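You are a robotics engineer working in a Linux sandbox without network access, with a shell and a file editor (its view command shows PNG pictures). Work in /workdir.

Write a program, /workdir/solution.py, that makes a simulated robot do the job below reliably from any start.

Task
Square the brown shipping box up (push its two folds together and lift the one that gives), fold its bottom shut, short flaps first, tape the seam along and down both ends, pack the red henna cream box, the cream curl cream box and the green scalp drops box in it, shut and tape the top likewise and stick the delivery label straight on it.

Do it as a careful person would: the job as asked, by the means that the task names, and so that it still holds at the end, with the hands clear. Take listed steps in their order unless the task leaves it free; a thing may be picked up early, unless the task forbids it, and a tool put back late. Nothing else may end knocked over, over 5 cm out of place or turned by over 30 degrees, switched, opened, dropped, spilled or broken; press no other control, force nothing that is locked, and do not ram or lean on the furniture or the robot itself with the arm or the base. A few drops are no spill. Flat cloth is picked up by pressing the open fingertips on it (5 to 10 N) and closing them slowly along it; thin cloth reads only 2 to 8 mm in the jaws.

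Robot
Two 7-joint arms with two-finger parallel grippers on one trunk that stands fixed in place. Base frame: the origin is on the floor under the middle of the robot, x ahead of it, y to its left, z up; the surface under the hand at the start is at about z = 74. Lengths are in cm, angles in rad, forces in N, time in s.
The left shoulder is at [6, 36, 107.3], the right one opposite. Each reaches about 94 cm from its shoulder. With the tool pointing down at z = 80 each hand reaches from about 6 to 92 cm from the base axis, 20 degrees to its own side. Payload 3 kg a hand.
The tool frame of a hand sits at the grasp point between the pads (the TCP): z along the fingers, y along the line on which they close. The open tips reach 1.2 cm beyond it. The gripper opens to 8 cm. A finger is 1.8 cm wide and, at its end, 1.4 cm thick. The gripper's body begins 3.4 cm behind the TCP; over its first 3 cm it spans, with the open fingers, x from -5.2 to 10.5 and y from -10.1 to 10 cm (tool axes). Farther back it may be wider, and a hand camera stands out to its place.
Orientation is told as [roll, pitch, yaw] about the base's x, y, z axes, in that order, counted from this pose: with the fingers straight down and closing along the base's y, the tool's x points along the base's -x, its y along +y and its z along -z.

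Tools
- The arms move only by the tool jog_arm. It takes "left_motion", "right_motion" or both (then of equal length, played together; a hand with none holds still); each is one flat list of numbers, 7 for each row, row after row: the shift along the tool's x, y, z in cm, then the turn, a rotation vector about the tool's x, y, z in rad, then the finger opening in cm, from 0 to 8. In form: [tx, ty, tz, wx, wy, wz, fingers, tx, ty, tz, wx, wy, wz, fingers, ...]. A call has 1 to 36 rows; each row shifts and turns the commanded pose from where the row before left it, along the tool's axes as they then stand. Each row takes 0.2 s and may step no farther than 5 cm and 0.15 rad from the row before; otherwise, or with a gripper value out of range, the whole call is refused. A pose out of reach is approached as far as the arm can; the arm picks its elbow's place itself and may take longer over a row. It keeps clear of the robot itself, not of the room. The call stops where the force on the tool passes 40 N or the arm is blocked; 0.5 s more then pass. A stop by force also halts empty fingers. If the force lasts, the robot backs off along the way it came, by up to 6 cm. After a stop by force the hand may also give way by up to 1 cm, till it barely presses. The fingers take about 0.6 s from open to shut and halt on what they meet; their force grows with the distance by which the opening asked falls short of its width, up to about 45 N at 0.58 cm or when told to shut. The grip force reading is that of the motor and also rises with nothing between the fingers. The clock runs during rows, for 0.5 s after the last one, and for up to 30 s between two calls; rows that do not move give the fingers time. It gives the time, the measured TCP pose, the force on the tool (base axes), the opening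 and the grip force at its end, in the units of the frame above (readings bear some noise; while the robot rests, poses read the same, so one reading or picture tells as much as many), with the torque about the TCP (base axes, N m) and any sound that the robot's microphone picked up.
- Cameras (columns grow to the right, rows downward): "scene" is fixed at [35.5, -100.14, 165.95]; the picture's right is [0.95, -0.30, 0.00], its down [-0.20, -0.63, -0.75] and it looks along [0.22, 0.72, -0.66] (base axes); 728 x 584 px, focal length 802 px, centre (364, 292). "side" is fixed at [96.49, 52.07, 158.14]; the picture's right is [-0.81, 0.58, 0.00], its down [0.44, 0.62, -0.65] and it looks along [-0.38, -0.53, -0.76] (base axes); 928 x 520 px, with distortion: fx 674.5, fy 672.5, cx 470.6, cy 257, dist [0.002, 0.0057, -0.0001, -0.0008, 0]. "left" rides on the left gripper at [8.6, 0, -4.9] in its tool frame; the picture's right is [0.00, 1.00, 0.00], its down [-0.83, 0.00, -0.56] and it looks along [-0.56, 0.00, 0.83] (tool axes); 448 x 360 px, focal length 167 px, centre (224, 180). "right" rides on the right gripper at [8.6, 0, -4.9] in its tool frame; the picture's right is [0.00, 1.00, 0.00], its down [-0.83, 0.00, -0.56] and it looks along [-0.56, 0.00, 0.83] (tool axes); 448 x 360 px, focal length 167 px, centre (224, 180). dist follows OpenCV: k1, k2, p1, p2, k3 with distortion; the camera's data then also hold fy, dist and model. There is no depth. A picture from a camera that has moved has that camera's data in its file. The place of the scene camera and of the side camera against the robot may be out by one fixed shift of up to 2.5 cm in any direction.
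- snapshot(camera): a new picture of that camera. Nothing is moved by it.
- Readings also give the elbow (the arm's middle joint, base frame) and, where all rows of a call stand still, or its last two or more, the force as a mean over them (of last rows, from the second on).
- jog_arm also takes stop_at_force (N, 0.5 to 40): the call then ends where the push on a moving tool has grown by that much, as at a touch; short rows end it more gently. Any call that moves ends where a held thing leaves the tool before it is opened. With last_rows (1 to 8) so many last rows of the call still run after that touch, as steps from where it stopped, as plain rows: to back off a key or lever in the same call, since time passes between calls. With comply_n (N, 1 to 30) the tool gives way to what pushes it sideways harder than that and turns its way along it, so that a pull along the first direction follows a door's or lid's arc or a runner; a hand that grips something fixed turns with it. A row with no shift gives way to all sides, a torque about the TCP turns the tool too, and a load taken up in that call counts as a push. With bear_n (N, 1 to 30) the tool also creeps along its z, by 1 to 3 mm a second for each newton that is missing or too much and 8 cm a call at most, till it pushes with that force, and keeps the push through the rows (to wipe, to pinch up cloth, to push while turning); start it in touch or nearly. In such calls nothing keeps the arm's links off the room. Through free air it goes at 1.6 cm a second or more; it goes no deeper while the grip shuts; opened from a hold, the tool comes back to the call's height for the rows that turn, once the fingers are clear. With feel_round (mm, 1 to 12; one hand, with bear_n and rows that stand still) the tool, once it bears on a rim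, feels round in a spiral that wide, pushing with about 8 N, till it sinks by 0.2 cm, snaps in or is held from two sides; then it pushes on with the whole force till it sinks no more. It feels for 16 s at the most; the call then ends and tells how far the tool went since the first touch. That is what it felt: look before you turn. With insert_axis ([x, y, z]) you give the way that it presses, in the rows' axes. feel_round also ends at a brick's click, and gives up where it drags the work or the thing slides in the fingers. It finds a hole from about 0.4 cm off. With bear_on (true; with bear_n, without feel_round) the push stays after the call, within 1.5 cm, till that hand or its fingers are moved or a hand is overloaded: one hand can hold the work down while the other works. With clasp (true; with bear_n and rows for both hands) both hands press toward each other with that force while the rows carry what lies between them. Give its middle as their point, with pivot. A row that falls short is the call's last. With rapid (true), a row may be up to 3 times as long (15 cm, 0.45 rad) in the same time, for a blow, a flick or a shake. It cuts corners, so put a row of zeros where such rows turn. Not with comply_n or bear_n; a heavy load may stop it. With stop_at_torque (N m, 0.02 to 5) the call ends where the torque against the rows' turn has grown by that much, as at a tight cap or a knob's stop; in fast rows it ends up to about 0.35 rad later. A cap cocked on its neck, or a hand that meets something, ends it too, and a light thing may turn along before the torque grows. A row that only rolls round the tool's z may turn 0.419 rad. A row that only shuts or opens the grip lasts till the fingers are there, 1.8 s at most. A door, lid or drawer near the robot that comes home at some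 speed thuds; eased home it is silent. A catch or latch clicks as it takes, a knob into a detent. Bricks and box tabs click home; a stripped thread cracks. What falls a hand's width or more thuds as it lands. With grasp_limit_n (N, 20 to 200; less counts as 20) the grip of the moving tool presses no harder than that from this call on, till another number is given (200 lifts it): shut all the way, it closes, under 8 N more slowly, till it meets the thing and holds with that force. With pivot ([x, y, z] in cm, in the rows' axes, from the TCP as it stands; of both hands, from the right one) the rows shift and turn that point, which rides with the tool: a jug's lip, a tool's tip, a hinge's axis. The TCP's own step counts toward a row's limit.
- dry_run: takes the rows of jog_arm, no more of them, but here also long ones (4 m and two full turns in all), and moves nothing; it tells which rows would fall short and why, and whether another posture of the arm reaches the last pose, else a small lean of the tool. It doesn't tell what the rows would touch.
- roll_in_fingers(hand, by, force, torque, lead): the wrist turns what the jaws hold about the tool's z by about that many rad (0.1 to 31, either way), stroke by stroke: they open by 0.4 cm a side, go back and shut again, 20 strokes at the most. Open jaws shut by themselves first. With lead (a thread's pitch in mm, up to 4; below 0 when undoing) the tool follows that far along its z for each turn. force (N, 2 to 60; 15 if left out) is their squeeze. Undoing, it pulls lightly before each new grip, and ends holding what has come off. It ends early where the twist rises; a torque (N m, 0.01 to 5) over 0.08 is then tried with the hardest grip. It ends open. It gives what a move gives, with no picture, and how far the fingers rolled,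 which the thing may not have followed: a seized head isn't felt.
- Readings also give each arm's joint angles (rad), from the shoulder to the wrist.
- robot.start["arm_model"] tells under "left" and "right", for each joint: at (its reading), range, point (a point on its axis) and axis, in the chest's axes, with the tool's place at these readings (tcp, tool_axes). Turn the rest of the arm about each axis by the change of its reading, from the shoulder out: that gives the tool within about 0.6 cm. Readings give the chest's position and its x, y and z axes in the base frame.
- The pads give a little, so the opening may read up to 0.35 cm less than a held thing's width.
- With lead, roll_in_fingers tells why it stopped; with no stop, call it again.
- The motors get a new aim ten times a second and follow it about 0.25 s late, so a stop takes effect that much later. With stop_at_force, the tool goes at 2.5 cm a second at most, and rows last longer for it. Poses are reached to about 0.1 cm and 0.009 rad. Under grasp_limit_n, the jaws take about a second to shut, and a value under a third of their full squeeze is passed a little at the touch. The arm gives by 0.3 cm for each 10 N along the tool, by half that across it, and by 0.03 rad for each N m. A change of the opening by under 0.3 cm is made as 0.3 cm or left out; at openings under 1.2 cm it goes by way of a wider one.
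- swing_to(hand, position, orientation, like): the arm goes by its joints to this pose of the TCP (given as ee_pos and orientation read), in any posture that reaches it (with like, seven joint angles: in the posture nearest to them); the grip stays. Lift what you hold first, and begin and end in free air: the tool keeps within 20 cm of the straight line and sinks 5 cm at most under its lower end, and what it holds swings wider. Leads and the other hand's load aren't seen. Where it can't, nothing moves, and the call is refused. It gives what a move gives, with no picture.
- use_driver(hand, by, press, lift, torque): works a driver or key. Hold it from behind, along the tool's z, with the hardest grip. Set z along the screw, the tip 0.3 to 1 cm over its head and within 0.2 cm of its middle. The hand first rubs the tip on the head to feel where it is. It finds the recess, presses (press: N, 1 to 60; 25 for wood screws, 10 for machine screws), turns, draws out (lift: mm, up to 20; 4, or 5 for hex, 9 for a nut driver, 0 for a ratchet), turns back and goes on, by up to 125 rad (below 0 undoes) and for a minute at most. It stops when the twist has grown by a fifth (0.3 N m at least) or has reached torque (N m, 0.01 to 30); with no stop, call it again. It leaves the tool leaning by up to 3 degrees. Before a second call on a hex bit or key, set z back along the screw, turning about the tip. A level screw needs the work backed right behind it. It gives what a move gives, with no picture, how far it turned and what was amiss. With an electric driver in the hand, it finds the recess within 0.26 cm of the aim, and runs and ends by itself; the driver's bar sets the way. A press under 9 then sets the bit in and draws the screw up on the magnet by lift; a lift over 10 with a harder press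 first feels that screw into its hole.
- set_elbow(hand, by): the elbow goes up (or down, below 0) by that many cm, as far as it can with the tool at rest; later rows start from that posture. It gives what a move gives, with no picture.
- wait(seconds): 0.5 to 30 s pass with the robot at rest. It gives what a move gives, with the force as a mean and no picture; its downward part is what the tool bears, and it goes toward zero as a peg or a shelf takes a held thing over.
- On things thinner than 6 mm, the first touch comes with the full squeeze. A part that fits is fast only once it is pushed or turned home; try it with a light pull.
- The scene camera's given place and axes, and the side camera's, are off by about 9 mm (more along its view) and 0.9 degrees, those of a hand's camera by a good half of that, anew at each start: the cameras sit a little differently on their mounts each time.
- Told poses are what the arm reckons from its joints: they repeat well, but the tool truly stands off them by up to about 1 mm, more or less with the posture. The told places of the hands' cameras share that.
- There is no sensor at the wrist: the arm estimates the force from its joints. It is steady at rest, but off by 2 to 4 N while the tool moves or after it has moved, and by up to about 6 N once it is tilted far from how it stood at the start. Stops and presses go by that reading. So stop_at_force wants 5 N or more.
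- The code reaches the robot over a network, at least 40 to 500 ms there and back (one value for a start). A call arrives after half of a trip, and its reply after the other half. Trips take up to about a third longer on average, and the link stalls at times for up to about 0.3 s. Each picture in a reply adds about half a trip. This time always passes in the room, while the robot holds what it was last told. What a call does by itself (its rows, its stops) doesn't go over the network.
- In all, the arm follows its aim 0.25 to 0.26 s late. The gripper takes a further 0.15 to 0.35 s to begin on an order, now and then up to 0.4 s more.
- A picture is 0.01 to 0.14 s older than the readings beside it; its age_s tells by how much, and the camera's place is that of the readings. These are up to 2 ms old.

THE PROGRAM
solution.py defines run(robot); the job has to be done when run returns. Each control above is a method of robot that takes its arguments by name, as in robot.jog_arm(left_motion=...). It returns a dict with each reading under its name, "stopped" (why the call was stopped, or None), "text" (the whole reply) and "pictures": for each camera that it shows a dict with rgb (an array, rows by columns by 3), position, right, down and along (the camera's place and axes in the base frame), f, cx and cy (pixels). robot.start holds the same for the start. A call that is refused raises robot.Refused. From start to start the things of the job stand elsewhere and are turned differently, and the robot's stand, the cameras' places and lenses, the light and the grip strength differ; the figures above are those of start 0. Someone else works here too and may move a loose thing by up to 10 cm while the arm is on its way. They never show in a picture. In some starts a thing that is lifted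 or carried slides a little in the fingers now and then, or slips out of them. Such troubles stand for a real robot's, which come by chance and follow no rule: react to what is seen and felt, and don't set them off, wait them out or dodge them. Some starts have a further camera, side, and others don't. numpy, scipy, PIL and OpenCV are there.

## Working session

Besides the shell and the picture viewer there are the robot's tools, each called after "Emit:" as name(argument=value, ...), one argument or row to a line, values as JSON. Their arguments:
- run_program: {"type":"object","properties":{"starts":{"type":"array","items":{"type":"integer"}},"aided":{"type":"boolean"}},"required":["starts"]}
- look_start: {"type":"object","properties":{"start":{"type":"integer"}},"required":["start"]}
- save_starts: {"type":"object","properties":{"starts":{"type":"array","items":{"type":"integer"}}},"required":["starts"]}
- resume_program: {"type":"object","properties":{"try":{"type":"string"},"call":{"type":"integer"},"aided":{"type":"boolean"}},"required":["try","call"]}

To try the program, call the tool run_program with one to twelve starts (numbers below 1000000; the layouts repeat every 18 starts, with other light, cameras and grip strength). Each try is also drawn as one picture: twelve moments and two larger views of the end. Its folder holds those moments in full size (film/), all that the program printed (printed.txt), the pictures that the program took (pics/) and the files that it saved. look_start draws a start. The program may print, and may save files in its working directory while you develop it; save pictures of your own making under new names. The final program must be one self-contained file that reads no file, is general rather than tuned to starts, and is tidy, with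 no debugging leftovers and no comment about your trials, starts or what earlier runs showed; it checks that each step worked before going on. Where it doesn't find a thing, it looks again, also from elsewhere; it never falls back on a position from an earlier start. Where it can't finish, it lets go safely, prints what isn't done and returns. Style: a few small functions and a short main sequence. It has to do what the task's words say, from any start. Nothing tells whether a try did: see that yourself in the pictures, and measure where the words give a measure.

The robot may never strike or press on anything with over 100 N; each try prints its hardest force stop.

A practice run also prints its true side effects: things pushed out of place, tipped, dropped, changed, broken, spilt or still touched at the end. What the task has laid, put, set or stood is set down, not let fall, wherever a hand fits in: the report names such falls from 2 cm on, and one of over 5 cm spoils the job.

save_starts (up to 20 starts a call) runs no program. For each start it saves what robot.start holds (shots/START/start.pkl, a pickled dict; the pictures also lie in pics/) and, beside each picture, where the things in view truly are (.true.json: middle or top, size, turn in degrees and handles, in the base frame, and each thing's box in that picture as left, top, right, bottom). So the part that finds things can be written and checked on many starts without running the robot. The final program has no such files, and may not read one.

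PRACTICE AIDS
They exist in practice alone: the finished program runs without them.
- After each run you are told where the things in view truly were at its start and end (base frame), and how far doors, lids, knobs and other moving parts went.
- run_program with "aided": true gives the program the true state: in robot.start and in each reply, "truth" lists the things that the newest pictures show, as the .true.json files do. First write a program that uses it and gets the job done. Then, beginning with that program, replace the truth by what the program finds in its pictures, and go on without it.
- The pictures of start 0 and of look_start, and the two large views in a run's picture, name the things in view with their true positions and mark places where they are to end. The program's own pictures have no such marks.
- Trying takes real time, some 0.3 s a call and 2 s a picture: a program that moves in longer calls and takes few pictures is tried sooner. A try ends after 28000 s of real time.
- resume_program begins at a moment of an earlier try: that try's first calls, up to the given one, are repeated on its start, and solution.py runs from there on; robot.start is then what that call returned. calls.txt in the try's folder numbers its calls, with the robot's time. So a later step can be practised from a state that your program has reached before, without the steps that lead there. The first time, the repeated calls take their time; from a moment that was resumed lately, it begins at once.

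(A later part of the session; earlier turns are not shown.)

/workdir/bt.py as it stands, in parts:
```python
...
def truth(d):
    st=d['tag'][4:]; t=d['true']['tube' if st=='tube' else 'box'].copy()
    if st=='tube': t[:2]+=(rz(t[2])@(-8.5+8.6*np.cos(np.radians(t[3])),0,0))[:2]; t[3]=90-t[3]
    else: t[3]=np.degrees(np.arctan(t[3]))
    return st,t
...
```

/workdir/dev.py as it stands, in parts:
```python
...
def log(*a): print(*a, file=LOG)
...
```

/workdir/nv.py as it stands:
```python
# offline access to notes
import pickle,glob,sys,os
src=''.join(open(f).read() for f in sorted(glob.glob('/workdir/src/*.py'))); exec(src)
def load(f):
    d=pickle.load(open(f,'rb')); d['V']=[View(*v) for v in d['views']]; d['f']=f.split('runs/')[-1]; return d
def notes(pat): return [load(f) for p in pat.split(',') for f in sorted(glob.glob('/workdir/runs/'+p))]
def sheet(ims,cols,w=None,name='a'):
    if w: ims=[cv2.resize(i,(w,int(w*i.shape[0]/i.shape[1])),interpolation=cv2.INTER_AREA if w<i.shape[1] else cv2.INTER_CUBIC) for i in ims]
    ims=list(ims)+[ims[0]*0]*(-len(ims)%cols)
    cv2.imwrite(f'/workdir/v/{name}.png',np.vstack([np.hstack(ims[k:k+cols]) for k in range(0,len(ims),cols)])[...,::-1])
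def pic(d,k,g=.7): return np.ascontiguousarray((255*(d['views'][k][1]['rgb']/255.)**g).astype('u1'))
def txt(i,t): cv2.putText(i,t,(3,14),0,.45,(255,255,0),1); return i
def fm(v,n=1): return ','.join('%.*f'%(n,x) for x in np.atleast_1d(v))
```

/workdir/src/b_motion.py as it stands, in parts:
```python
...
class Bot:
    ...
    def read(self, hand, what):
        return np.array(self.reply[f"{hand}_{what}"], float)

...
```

Emit:
run_program(
  starts=[13,14,2,16],
  aided=true,
)

```text
start 13: the program ran to its end; ended at 201 s after 120 calls; force stops 0; side effects: none; picture: runs/059_start13/film.png
truly, at the start (base frame, cm): brown shipping box middle [59.2, -21.8, 74.2], turned -1.0 degrees; red henna cream box middle [48.0, 1.5, 75.8], turned 91.0 degrees; brown shipping box inside top [59.1, -26.3, 82.8], turned -1.0 degrees; cream curl cream box middle [72.3, 10.1, 75.9], turned -93.0 degrees; green scalp drops box middle [49.9, 19.4, 75.8], turned -23.0 degrees; delivery label middle [68.7, -0.5, 81.5], turned -88.0 degrees; brown shipping box left wall middle [55.7, -21.8, 74.9], turned to 2.0 degrees (shut 90.0, open 0.0); brown shipping box left bottom flap middle [55.6, -30.8, 74.9], turned to 0.0 degrees (shut 90.0, open 0.0); brown shipping box front bottom flap middle [59.1, -31.2, 74.2], turned to 0.0 degrees (shut 90.0, open 0.0); brown shipping box left top flap middle [55.8, -12.8, 74.9], turned to 0.0 degrees (shut 90.0, open 0.0); brown shipping box front top flap middle [59.3, -12.5, 74.2], turned to 0.0 degrees (shut 90.0, open 0.0); brown shipping box back wall middle [76.2, -22.0, 75.2], turned to 178.0 degrees (shut 90.0, open 0.0); brown shipping box back bottom flap middle [76.1, -31.4, 75.2], turned to 0.0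 degrees (shut 90.0, open 0.0); brown shipping box back top flap middle [76.3, -12.7, 75.2], turned to 0.0 degrees (shut 90.0, open 0.0); label feeder middle [71.3, -0.4, 77.7], turned -88.0 degrees; brown shipping box right bottom flap middle [79.6, -31.1, 74.5], turned to -0.0 degrees (shut 90.0, open 0.0)
truly, at the end (base frame, cm): brown shipping box middle [51.5, -16.5, 74.4], turned -80.0 degrees; red henna cream box middle [57.9, 13.5, 75.8], turned -29.0 degrees; brown shipping box inside top [47.3, -17.3, 83.1], turned -80.0 degrees; cream curl cream box middle [72.3, 10.1, 75.9], turned -93.0 degrees; green scalp drops box middle [49.9, 19.4, 75.8], turned -23.0 degrees; delivery label middle [68.7, -0.5, 81.5], turned -88.0 degrees; brown shipping box back bottom flap middle [43.3, -21.8, 91.6], turned to -0.9 degrees (shut 90.0, open 0.0); brown shipping box back wall middle [52.5, -20.1, 91.3], turned to 102.7 degrees (shut 90.0, open 0.0); brown shipping box right bottom flap middle [45.4, -31.9, 83.0], turned to 0.3 degrees (shut 90.0, open 0.0); brown shipping box left bottom flap middle [41.6, -9.5, 82.7], turned to 23.4 degrees (shut 90.0, open 0.0); brown shipping box back top flap middle [61.7, -18.4, 91.1], turned to 0.0 degrees (shut 90.0, open 0.0); brown shipping box right wall middle [54.2, -30.3, 82.8], turned to 77.3 degrees (shut 90.0, open 0.0); brown shipping box left wall middle [49.8, -6.3, 82.9], turned to 77.3 degrees (shut 90.0, open 0.0); brown shipping box front bottom flap middle [42.3, -18.2, 74.3], turned to -3.2 degrees (shut 90.0, open 0.0); brown shipping box right top flap middle [63.0, -28.7, 82.6], turned to -0.0 degrees (shut 90.0, open 0.0); brown shipping box left top flap middle [58.7, -4.7, 82.7], turned to -0.0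 degrees (shut 90.0, open 0.0)
truly, parts that move: brown shipping box left wall turns from 90 (shut) to 0 (open) degrees: 2 at the start, 2 to 98.7 on the way, 77.3 at the end; brown shipping box left bottom flap turns from 90 (shut) to 0 (open) degrees: 0 at the start, 0 to 48.5 on the way, 23.4 at the end; brown shipping box front bottom flap turns from 90 (shut) to 0 (open) degrees: 0 at the start, -3.2 to 0 on the way, -3.2 at the end; brown shipping box left top flap turns from 90 (shut) to 0 (open) degrees: 0 at the start, 0 to 0 on the way, -0 at the end; brown shipping box front top flap turns from 90 (shut) to 0 (open) degrees: 0 at the start, 0 to 0.4 on the way, 0.4 at the end; brown shipping box back wall turns from 90 (shut) to 0 (open) degrees: 178 at the start, 81.3 to 178 on the way, 102.7 at the end; brown shipping box back bottom flap turns from 90 (shut) to 0 (open) degrees: 0 at the start, -7.2 to 0.4 on the way, -0.9 at the end; brown shipping box back top flap turns from 90 (shut) to 0 (open) degrees: 0 at the start, 0 to 0 on the way, 0 at the end
step 3 call 90 trouble: a pose is out of reach
trouble: a pose is out of reach
trouble: a pose is out of reach
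step 3 call 99 trouble: a pose is out of reach
trouble: a pose is out of reach
trouble: a pose is out of reach
step 3 call 108 trouble: a pose is out of reach
trouble: a pose is out of reach
trouble: a pose is out of reach
step 3 call 117 trouble: a pose is out of reach
trouble: a pose is out of reach
trouble: a pose is out of reach
FAILED 3 standing the box call 120

start 14: the program ran to its end; ended at 212 s after 112 calls; force stops 0; side effects: none; picture: runs/059_start14/film.png
truly, at the start (base frame, cm): brown shipping box middle [61.5, -28.6, 74.2], turned -104.0 degrees; red henna cream box middle [65.0, -9.7, 75.8], turned 92.0 degrees; brown shipping box inside top [57.2, -27.5, 82.8], turned -104.0 degrees; cream curl cream box middle [46.5, -3.3, 75.9], turned 152.0 degrees; green scalp drops box middle [47.0, 15.0, 75.8], turned 117.0 degrees; delivery label middle [68.4, 7.3, 81.5], turned -80.0 degrees; brown shipping box back bottom flap middle [48.2, -42.7, 75.2], turned to 0.0 degrees (shut 90.0, open 0.0); brown shipping box right bottom flap middle [47.7, -46.2, 74.5], turned to -0.0 degrees (shut 90.0, open 0.0); brown shipping box back wall middle [57.3, -45.0, 75.2], turned to 178.0 degrees (shut 90.0, open 0.0); brown shipping box front bottom flap middle [52.4, -26.2, 74.2], turned to 0.0 degrees (shut 90.0, open 0.0); brown shipping box right wall middle [56.5, -48.4, 74.5], turned to 2.0 degrees (shut 90.0, open 0.0); brown shipping box left bottom flap middle [53.7, -22.9, 74.9], turned to 0.0 degrees (shut 90.0, open 0.0); brown shipping box left wall middle [62.4, -25.2, 74.9], turned to 2.0 degrees (shut 90.0, open 0.0); brown shipping box back top flap middle [66.4, -47.3, 75.2], turned to 0.0 degrees (shut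 90.0, open 0.0); brown shipping box right top flap middle [65.2, -50.6, 74.5], turned to -0.0 degrees (shut 90.0, open 0.0); label feeder middle [70.9, 7.7, 77.7], turned -80.0 degrees
truly, at the end (base frame, cm): brown shipping box middle [54.3, -11.2, 74.4], turned -82.0 degrees; red henna cream box middle [41.6, 22.1, 75.8], turned -60.0 degrees; brown shipping box inside top [50.1, -11.8, 83.1], turned -82.0 degrees; cream curl cream box middle [58.0, 20.6, 75.9], turned -150.0 degrees; green scalp drops box middle [47.0, 15.0, 75.8], turned 117.0 degrees; delivery label middle [68.4, 7.3, 81.5], turned -80.0 degrees; brown shipping box back bottom flap middle [45.9, -16.1, 91.6], turned to -1.0 degrees (shut 90.0, open 0.0); brown shipping box back wall middle [55.2, -14.8, 91.3], turned to 102.5 degrees (shut 90.0, open 0.0); brown shipping box right bottom flap middle [47.4, -26.3, 83.0], turned to 0.3 degrees (shut 90.0, open 0.0); brown shipping box left bottom flap middle [44.8, -3.8, 82.7], turned to 23.9 degrees (shut 90.0, open 0.0); brown shipping box right wall middle [56.3, -25.1, 82.8], turned to 77.5 degrees (shut 90.0, open 0.0); brown shipping box back top flap middle [64.5, -13.6, 91.1], turned to 0.0 degrees (shut 90.0, open 0.0); brown shipping box left wall middle [53.2, -1.0, 82.9], turned to 77.5 degrees (shut 90.0, open 0.0); brown shipping box front bottom flap middle [45.0, -12.5, 74.3], turned to -3.3 degrees (shut 90.0, open 0.0); brown shipping box right top flap middle [65.3, -23.9, 82.6], turned to -0.0 degrees (shut 90.0, open 0.0); brown shipping box left top flap middle [62.1, 0.2, 82.7], turned to 0.0 degrees (shut 90.0, open 0.0)
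truly, parts that move: brown shipping box back bottom flap turns from 90 (shut) to 0 (open) degrees: 0 at the start, -6.4 to 0 on the way, -1 at the end; brown shipping box right bottom flap turns from 90 (shut) to 0 (open) degrees: -0 at the start, -0 to 0.3 on the way, 0.3 at the end; brown shipping box back wall turns from 90 (shut) to 0 (open) degrees: 178 at the start, 82.1 to 178 on the way, 102.5 at the end; brown shipping box front bottom flap turns from 90 (shut) to 0 (open) degrees: 0 at the start, -3.3 to 0 on the way, -3.3 at the end; brown shipping box right wall turns from 90 (shut) to 0 (open) degrees: 2 at the start, 2 to 97.9 on the way, 77.5 at the end; brown shipping box left bottom flap turns from 90 (shut) to 0 (open) degrees: 0 at the start, 0 to 49.4 on the way, 23.9 at the end; brown shipping box left wall turns from 90 (shut) to 0 (open) degrees: 2 at the start, 2 to 97.9 on the way, 77.5 at the end; brown shipping box back top flap turns from 90 (shut) to 0 (open) degrees: 0 at the start, 0 to 0 on the way, 0 at the end
step 3 call 82 trouble: a pose is out of reach
trouble: a pose is out of reach
trouble: a pose is out of reach
step 3 call 91 trouble: a pose is out of reach
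trouble: a pose is out of reach
trouble: a pose is out of reach
step 3 call 100 trouble: a pose is out of reach
trouble: a pose is out of reach
trouble: a pose is out of reach
step 3 call 109 trouble: a pose is out of reach
trouble: a pose is out of reach
trouble: a pose is out of reach
FAILED 3 standing the box call 112

start 2: the program ran to its end; ended at 705 s after 378 calls; force stops 0; side effects: none; picture: runs/059_start2/film.png
truly, at the start (base frame, cm): brown shipping box middle [70.6, -16.3, 74.2], turned -79.0 degrees; red henna cream box middle [55.9, 2.2, 75.8], turned -84.0 degrees; brown shipping box inside top [66.2, -17.2, 82.8], turned -79.0 degrees; cream curl cream box middle [44.5, 21.7, 75.9], turned -123.0 degrees; green scalp drops box middle [70.7, 22.1, 75.8], turned 92.0 degrees; delivery label middle [80.2, 10.6, 81.5], turned -77.0 degrees; brown shipping box left bottom flap middle [61.1, -14.6, 74.9], turned to 0.0 degrees (shut 90.0, open 0.0); brown shipping box front bottom flap middle [61.4, -18.1, 74.2], turned to 0.0 degrees (shut 90.0, open 0.0); brown shipping box left wall middle [69.9, -12.9, 74.9], turned to 2.0 degrees (shut 90.0, open 0.0); brown shipping box back bottom flap middle [64.5, -34.8, 75.2], turned to 0.0 degrees (shut 90.0, open 0.0); brown shipping box back wall middle [73.8, -33.0, 75.2], turned to 178.0 degrees (shut 90.0, open 0.0); brown shipping box left top flap middle [78.7, -11.2, 74.9], turned to 0.0 degrees (shut 90.0, open 0.0); brown shipping box front top flap middle [79.8, -14.6, 74.2], turned to 0.0 degrees (shut 90.0, open 0.0); brown shipping box right bottom flap middle [65.6, -38.1, 74.5], turned to -0.0 degrees (shut 90.0, open 0.0); brown shipping box right wall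 middle [74.4, -36.5, 74.5], turned to 2.0 degrees (shut 90.0, open 0.0); brown shipping box back top flap middle [83.0, -31.2, 75.2], turned to 0.0 degrees (shut 90.0, open 0.0)
truly, at the end (base frame, cm): brown shipping box middle [49.7, -21.7, 79.2], turned 155.0 degrees; red henna cream box middle [53.3, -13.5, 80.1], turned 157.0 degrees; brown shipping box inside top [53.3, -13.9, 74.8], turned 155.0 degrees; cream curl cream box middle [55.3, -14.7, 76.5], turned 155.0 degrees; green scalp drops box middle [50.3, -12.1, 76.5], turned 155.0 degrees; delivery label middle [51.9, -17.5, 84.5], turned -115.0 degrees; red tape gun middle [53.4, -48.8, 76.9], turned -13.0 degrees; brown shipping box front top flap middle [51.5, -17.8, 84.3], turned to 90.2 degrees (shut 90.0, open 0.0); brown shipping box left top flap middle [60.3, -17.2, 83.9], turned to 90.0 degrees (shut 90.0, open 0.0); brown shipping box back top flap middle [54.8, -9.7, 84.3], turned to 90.2 degrees (shut 90.0, open 0.0); brown shipping box right top flap middle [46.1, -10.4, 83.9], turned to 90.0 degrees (shut 90.0, open 0.0); brown shipping box back wall middle [56.6, -5.8, 79.2], turned to 91.4 degrees (shut 90.0, open 0.0); brown shipping box left wall middle [64.2, -18.9, 79.2], turned to 88.6 degrees (shut 90.0, open 0.0); brown shipping box right wall middle [42.1, -8.7, 79.2], turned to 88.6 degrees (shut 90.0, open 0.0)
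truly, parts that move: brown shipping box left bottom flap turns from 90 (shut) to 0 (open) degrees: 0 at the start, 0 to 146.6 on the way, 89.7 at the end; brown shipping box front bottom flap turns from 90 (shut) to 0 (open) degrees: 0 at the start, -4.7 to 90.3 on the way, 90 at the end; brown shipping box left wall turns from 90 (shut) to 0 (open) degrees: 2 at the start, 2 to 96.7 on the way, 88.6 at the end; brown shipping box back bottom flap turns from 90 (shut) to 0 (open) degrees: 0 at the start, -4.9 to 90.3 on the way, 90 at the end; brown shipping box back wall turns from 90 (shut) to 0 (open) degrees: 178 at the start, 83.3 to 178 on the way, 91.4 at the end; brown shipping box left top flap turns from 90 (shut) to 0 (open) degrees: 0 at the start, -1.3 to 147.5 on the way, 90 at the end; brown shipping box front top flap turns from 90 (shut) to 0 (open) degrees: 0 at the start, -1.5 to 90.3 on the way, 90.2 at the end; brown shipping box right bottom flap turns from 90 (shut) to 0 (open) degrees: -0 at the start, -0 to 145 on the way, 89.7 at the end
done 378 705.2

start 16: the program ran to its end; ended at 448 s after 272 calls; force stops 0; side effects: none; picture: runs/059_start16/film.png
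truly, at the start (base frame, cm): brown shipping box middle [67.2, -32.0, 74.2], turned -72.0 degrees; red henna cream box middle [61.1, -10.7, 75.8], turned -95.0 degrees; brown shipping box inside top [63.0, -33.4, 82.8], turned -72.0 degrees; cream curl cream box middle [57.1, 3.3, 75.9], turned -81.0 degrees; green scalp drops box middle [77.8, 7.4, 75.8], turned -11.0 degrees; delivery label middle [86.2, -8.3, 81.5], turned -78.0 degrees; brown shipping box left bottom flap middle [57.5, -31.5, 74.9], turned to 0.0 degrees (shut 90.0, open 0.0); brown shipping box front bottom flap middle [58.3, -34.9, 74.2], turned to 0.0 degrees (shut 90.0, open 0.0); brown shipping box left wall middle [66.1, -28.7, 74.9], turned to 2.0 degrees (shut 90.0, open 0.0); brown shipping box left top flap middle [74.6, -25.9, 74.9], turned to 0.0 degrees (shut 90.0, open 0.0); brown shipping box back bottom flap middle [63.6, -51.1, 75.2], turned to 0.0 degrees (shut 90.0, open 0.0); brown shipping box front top flap middle [76.1, -29.1, 74.2], turned to 0.0 degrees (shut 90.0, open 0.0); brown shipping box back wall middle [72.5, -48.1, 75.2], turned to 178.0 degrees (shut 90.0, open 0.0); brown shipping box right bottom flap middle [65.1, -54.3, 74.5], turned to -0.0 degrees (shut 90.0, open 0.0); brown shipping box right wall middle [73.6, -51.5, 74.5], turned to 2.0 degrees (shut 90.0, open 0.0); brown shipping box back top flap middle [81.4, -45.2, 75.2], turned to 0.0 degrees (shut 90.0, open 0.0)
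truly, at the end (base frame, cm): brown shipping box middle [91.0, -54.2, 87.6], turned 29.0 degrees; red henna cream box middle [61.0, 22.3, 75.8], turned -151.0 degrees; brown shipping box inside top [86.8, -46.7, 92.1], turned 29.0 degrees; cream curl cream box middle [52.1, 19.1, 75.9], turned -151.0 degrees; green scalp drops box middle [41.5, 17.5, 75.8], turned 30.0 degrees; delivery label middle [86.2, -8.3, 81.5], turned -78.0 degrees; brown shipping box left wall middle [76.4, -52.5, 87.6], turned to 87.7 degrees (shut 90.0, open 0.0); brown shipping box left bottom flap middle [80.3, -50.5, 92.4], turned to 88.9 degrees (shut 90.0, open 0.0); brown shipping box back bottom flap middle [84.8, -41.8, 95.3], turned to 53.3 degrees (shut 90.0, open 0.0); brown shipping box left top flap middle [76.4, -52.5, 78.7], turned to 0.0 degrees (shut 90.0, open 0.0); brown shipping box back wall middle [83.1, -38.8, 87.6], turned to 92.3 degrees (shut 90.0, open 0.0); brown shipping box front bottom flap middle [89.3, -51.3, 95.4], turned to 52.4 degrees (shut 90.0, open 0.0); red tape gun middle [69.1, -69.8, 76.9], turned -8.0 degrees
truly, parts that move: brown shipping box left bottom flap turns from 90 (shut) to 0 (open) degrees: 0 at the start, 0 to 143.3 on the way, 88.9 at the end; brown shipping box front bottom flap turns from 90 (shut) to 0 (open) degrees: 0 at the start, -4.4 to 89.7 on the way, 52.4 at the end; brown shipping box left wall turns from 90 (shut) to 0 (open) degrees: 2 at the start, 2 to 97.2 on the way, 87.7 at the end; brown shipping box left top flap turns from 90 (shut) to 0 (open) degrees: 0 at the start, 0 to 0 on the way, 0 at the end; brown shipping box back bottom flap turns from 90 (shut) to 0 (open) degrees: 0 at the start, -6.1 to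 90.3 on the way, 53.3 at the end; brown shipping box front top flap turns from 90 (shut) to 0 (open) degrees: 0 at the start, 0 to 1.5 on the way, 1.2 at the end; brown shipping box back wall turns from 90 (shut) to 0 (open) degrees: 178 at the start, 82.7 to 178 on the way, 92.3 at the end; brown shipping box right bottom flap turns from 90 (shut) to 0 (open) degrees: -0 at the start, -0 to 143.3 on the way, 89.4 at the end
step 0 call 15 trouble: not everything on the table was recognised
step 4 call 161 trouble: the long flaps were not folded
step 5 call 228 trouble: the box was not recognised
step 5 call 241 trouble: the box was not recognised
step 5 call 254 trouble: the box was not recognised
step 5 call 267 trouble: the box was not recognised
FAILED 5 taping the bottom call 272
```

```bash
cd /workdir
cat > lg.sh <<'E'
#!/bin/bash
# lg.sh RUN from to [width]: log lines between two call numbers
awk -v a=$2 -v b=$3 '/^#/{n=substr($1,2)+0} n>=a&&n<=b' /workdir/runs/$1/log.txt | grep -v " snap " | sed 's/ jog_  */ /; s/ g8.0//g; s/ e 0,0,0 / /g' | cut -c1-${4:-190}
E
chmod +x lg.sh; ./lg.sh 059_start13 88 93 330; echo; ./lg.sh 059_start14 81 82 330; echo; grep -m8 "fit" runs/059_start16/log.txt;  ./lg.sh 059_start16 149 161;  ./lg.sh 059_start16 186 228
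```

```text
    box None 52.0,-18.2,-79.9,12.7,23.8,-0.1,1.1,-4.2 q0.90 err 0.2,0.1,0.1,0
== 3 standing the box call 88 t 147
#89 stand_up:833 |l 37.0,-14.7,108.0 e 0,0.1,0.1 F -1,0,0 g6.0 |r 48.0,-48.0,108.0 F -1,2,0 || W=77 fb=-3 lb=23 B 51.5,-16.5,74.4 y-80 t1
#90 stand_up:834 |l 37.0,-22.8,104.1 e 0.9,0.2,12.8 F 2,-2,2 g6.0 q1.0,0.4,0.3,1.8,-1.3,1.3,0.6 !! left hand out of reach, approached as far as the arm can: row 9 (row 9: the arm would meet the other arm; short by 2.4 cm and 0.087 rad)
XX go:165 <- stand_up:834 Trouble('a pose is out of reach')
#92 let_go:1127 |l 36.9,-22.7,104.1 e 4.2,0.8,-2.3 F 2,-2,2 g6.0 q1.0,0.4,0.3,1.8,-1.3,1.3,0.6 |r 48.0,-48.0,109.2 e 0,0,-3.8 F 0,2,1 q0,-0.4,-0.2,2.4,-0.1,1.1,-0.2 !! left hand out of reach, approached as far as the arm can: row 1 (row 1: the arm would meet the other arm; short by 1.1 cm and 0.0 rad)
#93 let_go:1127 |l 36.9,-22.7,104.1 e 4.4,0.7,-2.3 F 2,-2,2 g6.0 q1.0,0.4,0.3,1.8,-1.3,1.3,0.6 |r 48.0,-48.0,110.5 e 0,0,-3.7 F 0,3,0 q0,-0.4,-0.2,2.4,-0.1,1.1,-0.2 !! left hand out of reach, approached as far as the arm can: row 1 (row 1: the arm would meet the other arm; short by 1.3 cm and 0.0 rad)

#81 stand_up:833 |l 39.6,-9.0,108.0 e 0,-0.1,0 F 0,0,0 g6.0 |r 48.0,-48.0,107.9 e 0,0,-0.1 F -0,0,2 || W=78 fb=-3 lb=24 B 54.3,-11.2,74.4 y-82 t1
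#82 stand_up:834 |l 39.4,-17.1,102.1 e 0.8,0,10.9 F 1,-2,3 g6.0 q0.6,0.4,0.7,2.0,-1.5,1.3,0.7 !! left hand out of reach, approached as far as the arm can: row 9 (row 9: the arm would meet the other arm; short by 0.4 cm and 0.017 rad)
XX go:165 <- stand_up:834 Trouble('a pose is out of reach')

    fit green 77.8,7.3,78.1 q0.95 err -0.03,-0.07,-0.87 t4.1
    fit cream 57.1,3.1,9.3 q0.96 err 0.04,-0.16,0.32 t4.1
    fit red 61.1,-10.7,-4.6 q0.85 err 0.05,-0.01,0.40 t4.1
    fit flat 70.0,-40.4,-71.8 q0.84 err 0.15,-0.26,-0.02 t4.1
    fit label 98.6,-37.6,38.4 q0.17 err 12.35,-29.33,26.39 t4.1
    fit gun 62.0,-70.4,-7.8 q0.90 err 0.21,0,0.22 t4.1
    fit green 77.8,7.3,77.7 q0.98 err -0.01,-0.07,-1.27 t3.9
    fit cream 57.1,3.1,9.2 q0.96 err 0.03,-0.17,0.24 t3.9
#149 watch:646 |l 39.1,-9.8,107.3 e 0.1,0.1,0.1 F 1,0,0 |r 68.7,-17.8,107.2 e 0.1,0,0 F -2,1,0
#150 watch:647 |l 50.9,7.8,111.3 e 0.1,0.1,0.1 F 1,0,-1 |r 50.8,-35.3,111.2 e 0,0,0.1 F -1,0,-1
    box 92.65 53.9,-14.3,-26.5,2.0,90.0,89.6,1.6,0.2 q0.72 err 0,-0.1,-0.5,-0.7
#153 fold_long_flaps:880 |l 59.5,-3.0,100.2 e 0,0,0.1 F 0,0,0 |r 48.2,-25.6,100.1 F -5,-2,1
#154 fold_long_flaps:881 |l 55.8,-10.6,95.5 e 0,-0.2,0.6 F 0,-3,9 |r 52.1,-18.0,95.3 e 0.2,0.2,0.4 F -2,1,10 || W=88 bb=77 fb=78 lb=91 rb=94 B 49.7,-21.7,87.6 y-27 t90
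#155 fold_long_flaps:883 |l 55.8,-10.6,94.9 e -0.1,-0.3,0.5 F -2,-4,8 |r 52.1,-18.0,94.7 e 0.2,0.2,0.4 F -1,4,9 || W=88 bb=84 fb=86 rb=94 B 49.7,-21.7,87.6 y-27 t90
#156 fold_long_flaps:884 wait  || W=88 bb=84 fb=86 rb=93 B 49.7,-21.7,87.6 y-27 t90
#157 fold_long_flaps:885 |l 61.2,0.2,103.2 e 0.1,0.1,0.1 F 0,-1,-1 |r 46.7,-28.6,103.2 e 0,0.1,0 F -2,2,-2 || W=88 bb=47 fb=48 rb=93 B 49.7,-21.8,87.6 y-27 t90
#158 watch:646 |l 61.1,0.1,107.2 e 0,0,0.1 F 1,-0,-1 |r 46.7,-28.6,107.2 e 0,0.1,0 F -3,0,-1
#159 watch:647 |l 51.0,7.3,111.2 e 0.1,0.1,0.1 F 0,0,-1 |r 50.9,-35.7,111.2 e 0,0.1,0 F -2,0,0
    box 92.65 53.9,-14.1,-27.6,0.8,90.0,89.1,6.7,44.4 q0.66 err 0.1,0,-0.6,-0.7
XX fold_flaps:897 Trouble('the long flaps were not folded')
#186 shift_box:916 |l 48.7,-5.0,89.8 e -0.2,0.1,0 F 0,5,0 g5.0 |r 59.2,-22.9,89.7 e 0,-0.1,-0.1 F -2,-2,2 g5.0 || W=88 bb=50 fb=52 rb=93 B 56.1,-22.7,87.6 y30 t90
#187 shift_box:917 |l 44.3,2.7,101.9 e -0.1,0,0.1 F 0,1,0 g5.0 |r 63.6,-30.7,101.7 e -0.1,0.1,-0.1 F -4,-1,3 g5.0
#188 watch:646 |l 44.3,2.7,107.2 e 0,0,0.1 F 0,1,0 g5.0 |r 63.6,-30.6,107.0 e -0.1,0.1,-0.2 F -1,-2,1 g5.0
#189 watch:647 |l 51.0,7.4,111.2 e 0,-0.1,0 F 1,0,-2 |r 50.9,-35.4,111.0 e -0.1,0.1,-0.1 F -2,-1,0
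    box 92.65 52.1,-15.0,30.5,2.6,90.0,88.6,49.9,48.6 q0.71 err 0,0,0.5,0.4
#192 tape:1001 swin  |l 48.0,25.0,108.0 e  F 2,0,0
#193 tape:1001 swin  |r 48.0,-48.0,108.0 e  F -1,0,1
#194 close_in:673 |r 48.0,-48.0,108.0 F -1,0,1
#195 close_in:676 |r 62.1,-70.3,99.0 e 0.1,0,0.1 F -1,0,0 g6.0 || W=88 bb=50 rb=93 B 56.1,-22.7,87.6 y30 t90
    fit gun 61.8,-70.4,-8.3 q0.95 err 0.07,-0.02,-0.27 t0.0
#197 close_in:676 |r 62.0,-70.5,86.1 e 0.1,0,0.2 F 0,0,1 g6.0
    fit gun 61.7,-70.5,-7.9 q0.63 err -0.02,-0.12,0.11 t0.0
#199 take_gun:975 |r 62.0,-70.6,80.5 e 0.2,0,0.1 F -1,0,0 g6.0
#200 take_gun:976 |r 62.0,-70.5,77.0 e 0.2,0,0.1 F -1,1,1 g6.0
#201 take_gun:978 |r 61.9,-70.5,77.0 e 0.2,0,0.1 F 0,1,1 g2.2
#203 take_gun:983 |r 61.8,-70.5,88.2 e 0.1,0,0.2 F -1,0,-5 g2.2 H -4.8,1.8,2.5 t26
#204 tape:1003 |l 44.3,-19.7,99.7 e -0.1,-0.1,0.1 F 0,0,0 |r 58.0,-52.0,104.1 e 0,0,0.1 F 0,0,-2 g2.2 H -4.8,1.7,2.5 t26 || W=88 bb=50 fb=52 rb=93 B 56.1,-22.7,87.6 y30 t90
#205 tape:1004 |l 44.4,-19.8,94.2 e 0.1,-0.1,0.7 F 2,0,12 g7.8 H -4.8,1.7,2.5 t26 || W=88 rb=93 B 56.1,-22.7,87.6 y30 t90
#206 tape:1005 |r 66.9,-6.1,108.0 e -0.1,0.1,0.1 F -5,-2,-5 g2.2 H -4.8,1.7,2.5 t115
#208 tape:1007 |r 65.3,-7.0,107.8 e -0.1,0.2,0.1 F -1,2,-3 g2.3 H -4.7,2.1,2.5 t115 || W=88 B 56.1,-22.8,87.7 y30 t90
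#209 tape:1008 |r 55.6,-12.9,113.7 F -2,0,-2 g2.2 H -5.0,1.8,2.3 t114 || W=88 B 56.1,-22.7,87.6 y30 t90
#210 tape:1010 |l 47.3,-9.1,95.3 e 0,-0.1,0.1 F -2,-1,3 g7.9 H -5.2,2.3,1.4 t101 || W=88 bb=53 fb=53 lb=89 B 54.9,-28.7,87.6 y12 t90
#211 tape:1011 |l 47.4,-9.1,93.6 F 1,1,-1 H -5.6,1.8,1.2 t101 || W=88 bb=53 fb=53 lb=89 B 54.9,-30.0,87.6 y10 t90
#212 tape:1012 |r 29.5,-28.4,106.4 e -0.1,-0.1,0 F -2,0,-2 g2.2 H -7.3,1.7,0.5 t92 || W=88 bb=53 fb=52 lb=89 B 55.9,-39.8,87.6 y12 t90
#213 tape:1012 |r 28.2,-29.2,100.9 e 0,-0.1,0 F -4,-2,-4 g2.2 H -7.3,1.7,0.5 t91
#214 tape:1014 |r 32.6,-26.6,115.1 e -0.1,-0.1,0 F -3,-1,-4 g2.2 H -7.3,1.7,0.5 t92
#216 tape:1016 |l 41.1,1.7,108.6 F 1,1,-1 |r 53.0,-40.0,115.3 e -0.1,0,0 F -5,0,-2 g2.2 H -7.2,1.7,0.5 t93 || W=88 bb=56 fb=52 lb=89 B 70.9,-48.8,87.6 y18 t90
#217 put_gun_back:988 |r 61.8,-70.5,79.9 F 0,-1,-1 g2.2 H -7.1,1.7,1.5 t6 || W=88 bb=53 fb=52 lb=89 B 91.0,-54.2,87.6 y29 t90
#218 put_gun_back:989 |r 61.8,-70.5,77.8 e 0,0,0.9 F -1,0,-2 g2.2 !! stopped in row 1 (right hand): F changed by as much as was asked H -7.2,1.7,0.9 t0
#219 put_gun_back:990 |r 61.8,-70.5,77.8 F -1,0,0 g6.0
#220 put_gun_back:991 |r 61.8,-70.6,96.0 F -1,0,1 g6.0
#221 watch:646 |l 41.1,1.6,108.7 F 1,1,-1 |r 61.8,-70.5,107.2 e 0.1,0,0 F -0,-1,0 g6.0
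#222 watch:647 |l 49.1,6.5,111.2 e 0.1,0,0 F 1,0,-1 |r 49.2,-36.5,111.2 e 0.1,0,0.1 F -2,-1,1 || W=88 bb=53 lb=89 B 91.0,-54.2,87.6 y29 t90
    box 92.65 64.8,-23.8,12.2,1.4,90.0,88.8,-3.4,6.9 q0.09 err -22.3,22.7,-16.8,-0.4
#225 watch:646 |l 49.1,6.5,112.1 F 0,1,-1 |r 49.2,-36.6,112.1 e 0.1,0,0 F -2,0,0
#226 watch:647 |l 61.7,-2.3,116.1 F 1,1,-1 |r 62.0,-45.3,116.2 e 0.2,0,0 F -2,0,0 || W=88 bb=53 fb=52 lb=89 B 91.0,-54.2,87.6 y29 t90
    box 92.65 77.8,-33.9,60.8,11.0,90.0,88.7,8.9,2.2 q0.12 err -9.3,12.6,31.8,9.2
XX find_box:664 <- check_tape:1033 <- tape:1018 Trouble('the box was not recognised')
```

```bash
cd /workdir; grep -c . runs/059_start16/log.txt; grep " H " runs/059_start16/log.txt | head -12 | awk '{print $1,$2,$(NF-2),$(NF-1),$NF}' | tr '\n' ';'; echo; grep " H " runs/059_start2/log.txt | sed 's/ ||.*//' | awk '{print $1,$(NF-1),$NF}' | tr '\n' ';'; echo; grep -o "heard[^|]*" runs/059_start2/log.txt runs/057_start0/log.txt| head; grep -i "rip\b\|snap'" runs/057_start0/log.txt | head -5 | cut -c1-200; grep -n "sound\|heard" runs/039_start5/printed.txt | head -5 | cut -c1-220; python3 - <<'P'
exec(open('/workdir/nv.py').read())
D=notes('059_start16/n*gun*,059_start2/n*gun*')[:4]
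sheet([txt(pic(d,0)[:290],d['f'][4:-4]) for d in D],4,400)
import pickle
st,n,T=pickle.load(open('runs/059_start16/state5.pkl','rb')); print({k:v for k,v in st['reply'].items() if k not in('pictures','truth','text')}.keys()); print(st['reply']['text'][-400:])
P
```

```text
334
#45 pick:731 H 2.7,0.1,1.2 t0;#46 set_aside:743 H 2.7,0.2,1.2 t0;#47 set_aside:744 H 2.8,0.1,1.3 t0;#48 set_aside:745 H 2.8,0.1,1.2 t0;#61 pick:731 H 2.8,0.2,1.1 t0;#62 set_aside:743 H 2.8,0.2,1.1 t0;#63 set_aside:744 H 2.9,0.1,1.1 t0;#64 set_aside:745 H 2.9,0.1,1.1 t0;#88 pick:731 H 2.9,0,0.9 t0;#89 set_aside:743 H 2.9,0.1,1.0 t0;#90 set_aside:744 H 2.8,0.1,0.9 t0;#91 set_aside:745 H 2.8,0.1,1.0 t0;
#25 2.8,0,0.9 t0;#26 2.8,0,0.9 t0;#27 2.8,0,1.0 t0;#28 2.8,0,0.9 t0;#134 -5.4,1.8,0 t1;#135 -5.4,1.8,0 t0;#136 -5.4,1.8,0 t0;#137 -5.5,1.8,0 t90;#139 -5.4,1.8,0 t90;#140 -5.5,1.7,0 t90;#141 -5.5,1.7,0 t90;#142 -5.5,1.7,0 t90;#143 -5.6,1.6,0 t90;#144 -5.6,1.5,0 t90;#145 -5.6,1.6,0 t90;#147 -5.6,1.6,0 t90;#148 -5.6,1.7,0.1 t1;#149 -5.6,1.7,0 t0;#207 2.9,-0.1,1.2 t0;#208 3.0,0,1.2 t0;#209 3.0,0.1,1.2 t0;#210 2.9,0,1.2 t14;#211 3.0,0,1.3 t14;#228 2.7,0,1.4 t0;#229 2.7,0.1,1.4 t0;#230 2.7,0,1.5 t0;#231 2.6,0,1.5 t4;#232 2.6,0,1.4 t4;#249 2.9,0,1.2 t0;#250 2.9,-0.1,1.2 t0;#251 2.9,0,1.2 t0;#252 2.8,0,1.2 t0;#253 2.9,0,1.2 t0;#302 -5.4,1.7,0 t0;#303 -5.4,1.8,-0.1 t0;#304 -5.3,1.8,-0.1 t0;#305 -5.4,1.7,0 t90;#307 -5.3,1.8,0 t90;#308 -5.4,1.7,0 t90;#309 -5.4,1.7,0 t90;#310 -5.4,1.7,0 t90;#311 -5.5,1.5,0 t90;#312 -5.5,1.5,0.1 t90;#313 -5.5,1.6,0 t90;#315 -5.5,1.6,-0.1 t90;#316 -5.5,1.7,0.1 t1;#317 -5.5,1.8,0.1 t0;
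runs/059_start2/log.txt:heard: rip H -5.4,1.8,0 t90
runs/059_start2/log.txt:heard: rip, rip, rip H -5.5,1.7,0 t90 
runs/059_start2/log.txt:heard: rip, rip, rip, rip H -5.6,1.6,0 t90
runs/059_start2/log.txt:heard: rip H -5.6,1.5,0 t90
runs/059_start2/log.txt:heard: snap H -5.6,1.6,0 t90
runs/059_start2/log.txt:heard: rip H -5.3,1.8,0 t90
runs/059_start2/log.txt:heard: rip, rip, rip H -5.4,1.7,0 t90
runs/059_start2/log.txt:heard: rip, rip, rip, rip H -5.5,1.5,0 t90
runs/059_start2/log.txt:heard: rip, snap, rip H -5.5,1.5,0.1 t90
runs/059_start2/log.txt:heard: snap H -5.5,1.6,0 t90
#120 tape:925 jog_  |r 62.8,-7.6,107.7 e 0.1,0.1,-0.1 F 5,3,-2 g2.2 !! heard: rip || W=88 lb=100 rb=101 B 53.2,-23.2,87.7 y30 t90
#121 tape:926 jog_  |r 52.9,-13.2,114.2 e 0,0.1,0.4 F 2,2,13 g2.2 !! heard: rip, rip || W=88 lb=99 rb=100 B 53.3,-23.1,87.6 y30 t90
#124 tape:930 jog_  |r 26.3,-28.5,106.4 e -0.3,0,-0.1 F -5,-2,-1 g2.2 !! heard: rip, rip, rip, rip || W=88 lb=99 rb=100 B 53.5,-23.2,87.6 y30 t90
#125 tape:930 jog_  |r 25.0,-29.3,100.8 e -0.3,-0.1,-0.1 F -7,-4,-1 g2.3 !! heard: rip || W=88 lb=96 rb=98 B 53.5,-23.2,87.6 y30 t90
#285 tape:925 jog_  |r 62.5,-7.4,99.6 e -0.1,0.2,0.2 F 6,4,-1 g2.2 !! heard: rip || W=88 bt=90 ft=90 lt=90 rt=90 B 53.6,-22.8,79.2 y-150 t90
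dict_keys(['stopped', 't', 'left_ee_pos', 'left_orientation', 'left_force', 'left_ft_torque', 'left_finger_gap', 'left_grip_force', 'left_joint angles', 'left_elbow', 'right_ee_pos', 'right_orientation', 'right_force', 'right_ft_torque', 'right_finger_gap', 'right_grip_force', 'right_joint angles', 'right_elbow', "left joints allow a turn about the tool's z of", "right joints allow a turn about the tool's z of", 'chest position', 'chest axes'])
, -0.3]
right_finger_gap: 8.0
right_grip_force: 0.0
right_joint angles: [0.239, -0.354, -0.339, 2.353, 0.293, 1.124, -1.66]
right_elbow: [3.1, -39.5, 139.61]
left joints allow a turn about the tool's z of: [3.491, -3.316]
right joints allow a turn about the tool's z of: [3.84, -2.967]
chest position: [0.02, 0.01, 107.29]
chest axes: [[1.0, 0.0001, -0.0002], [-0.0001, 1.0, 0.0], [0.0002, 0.0, 1.0]]
```

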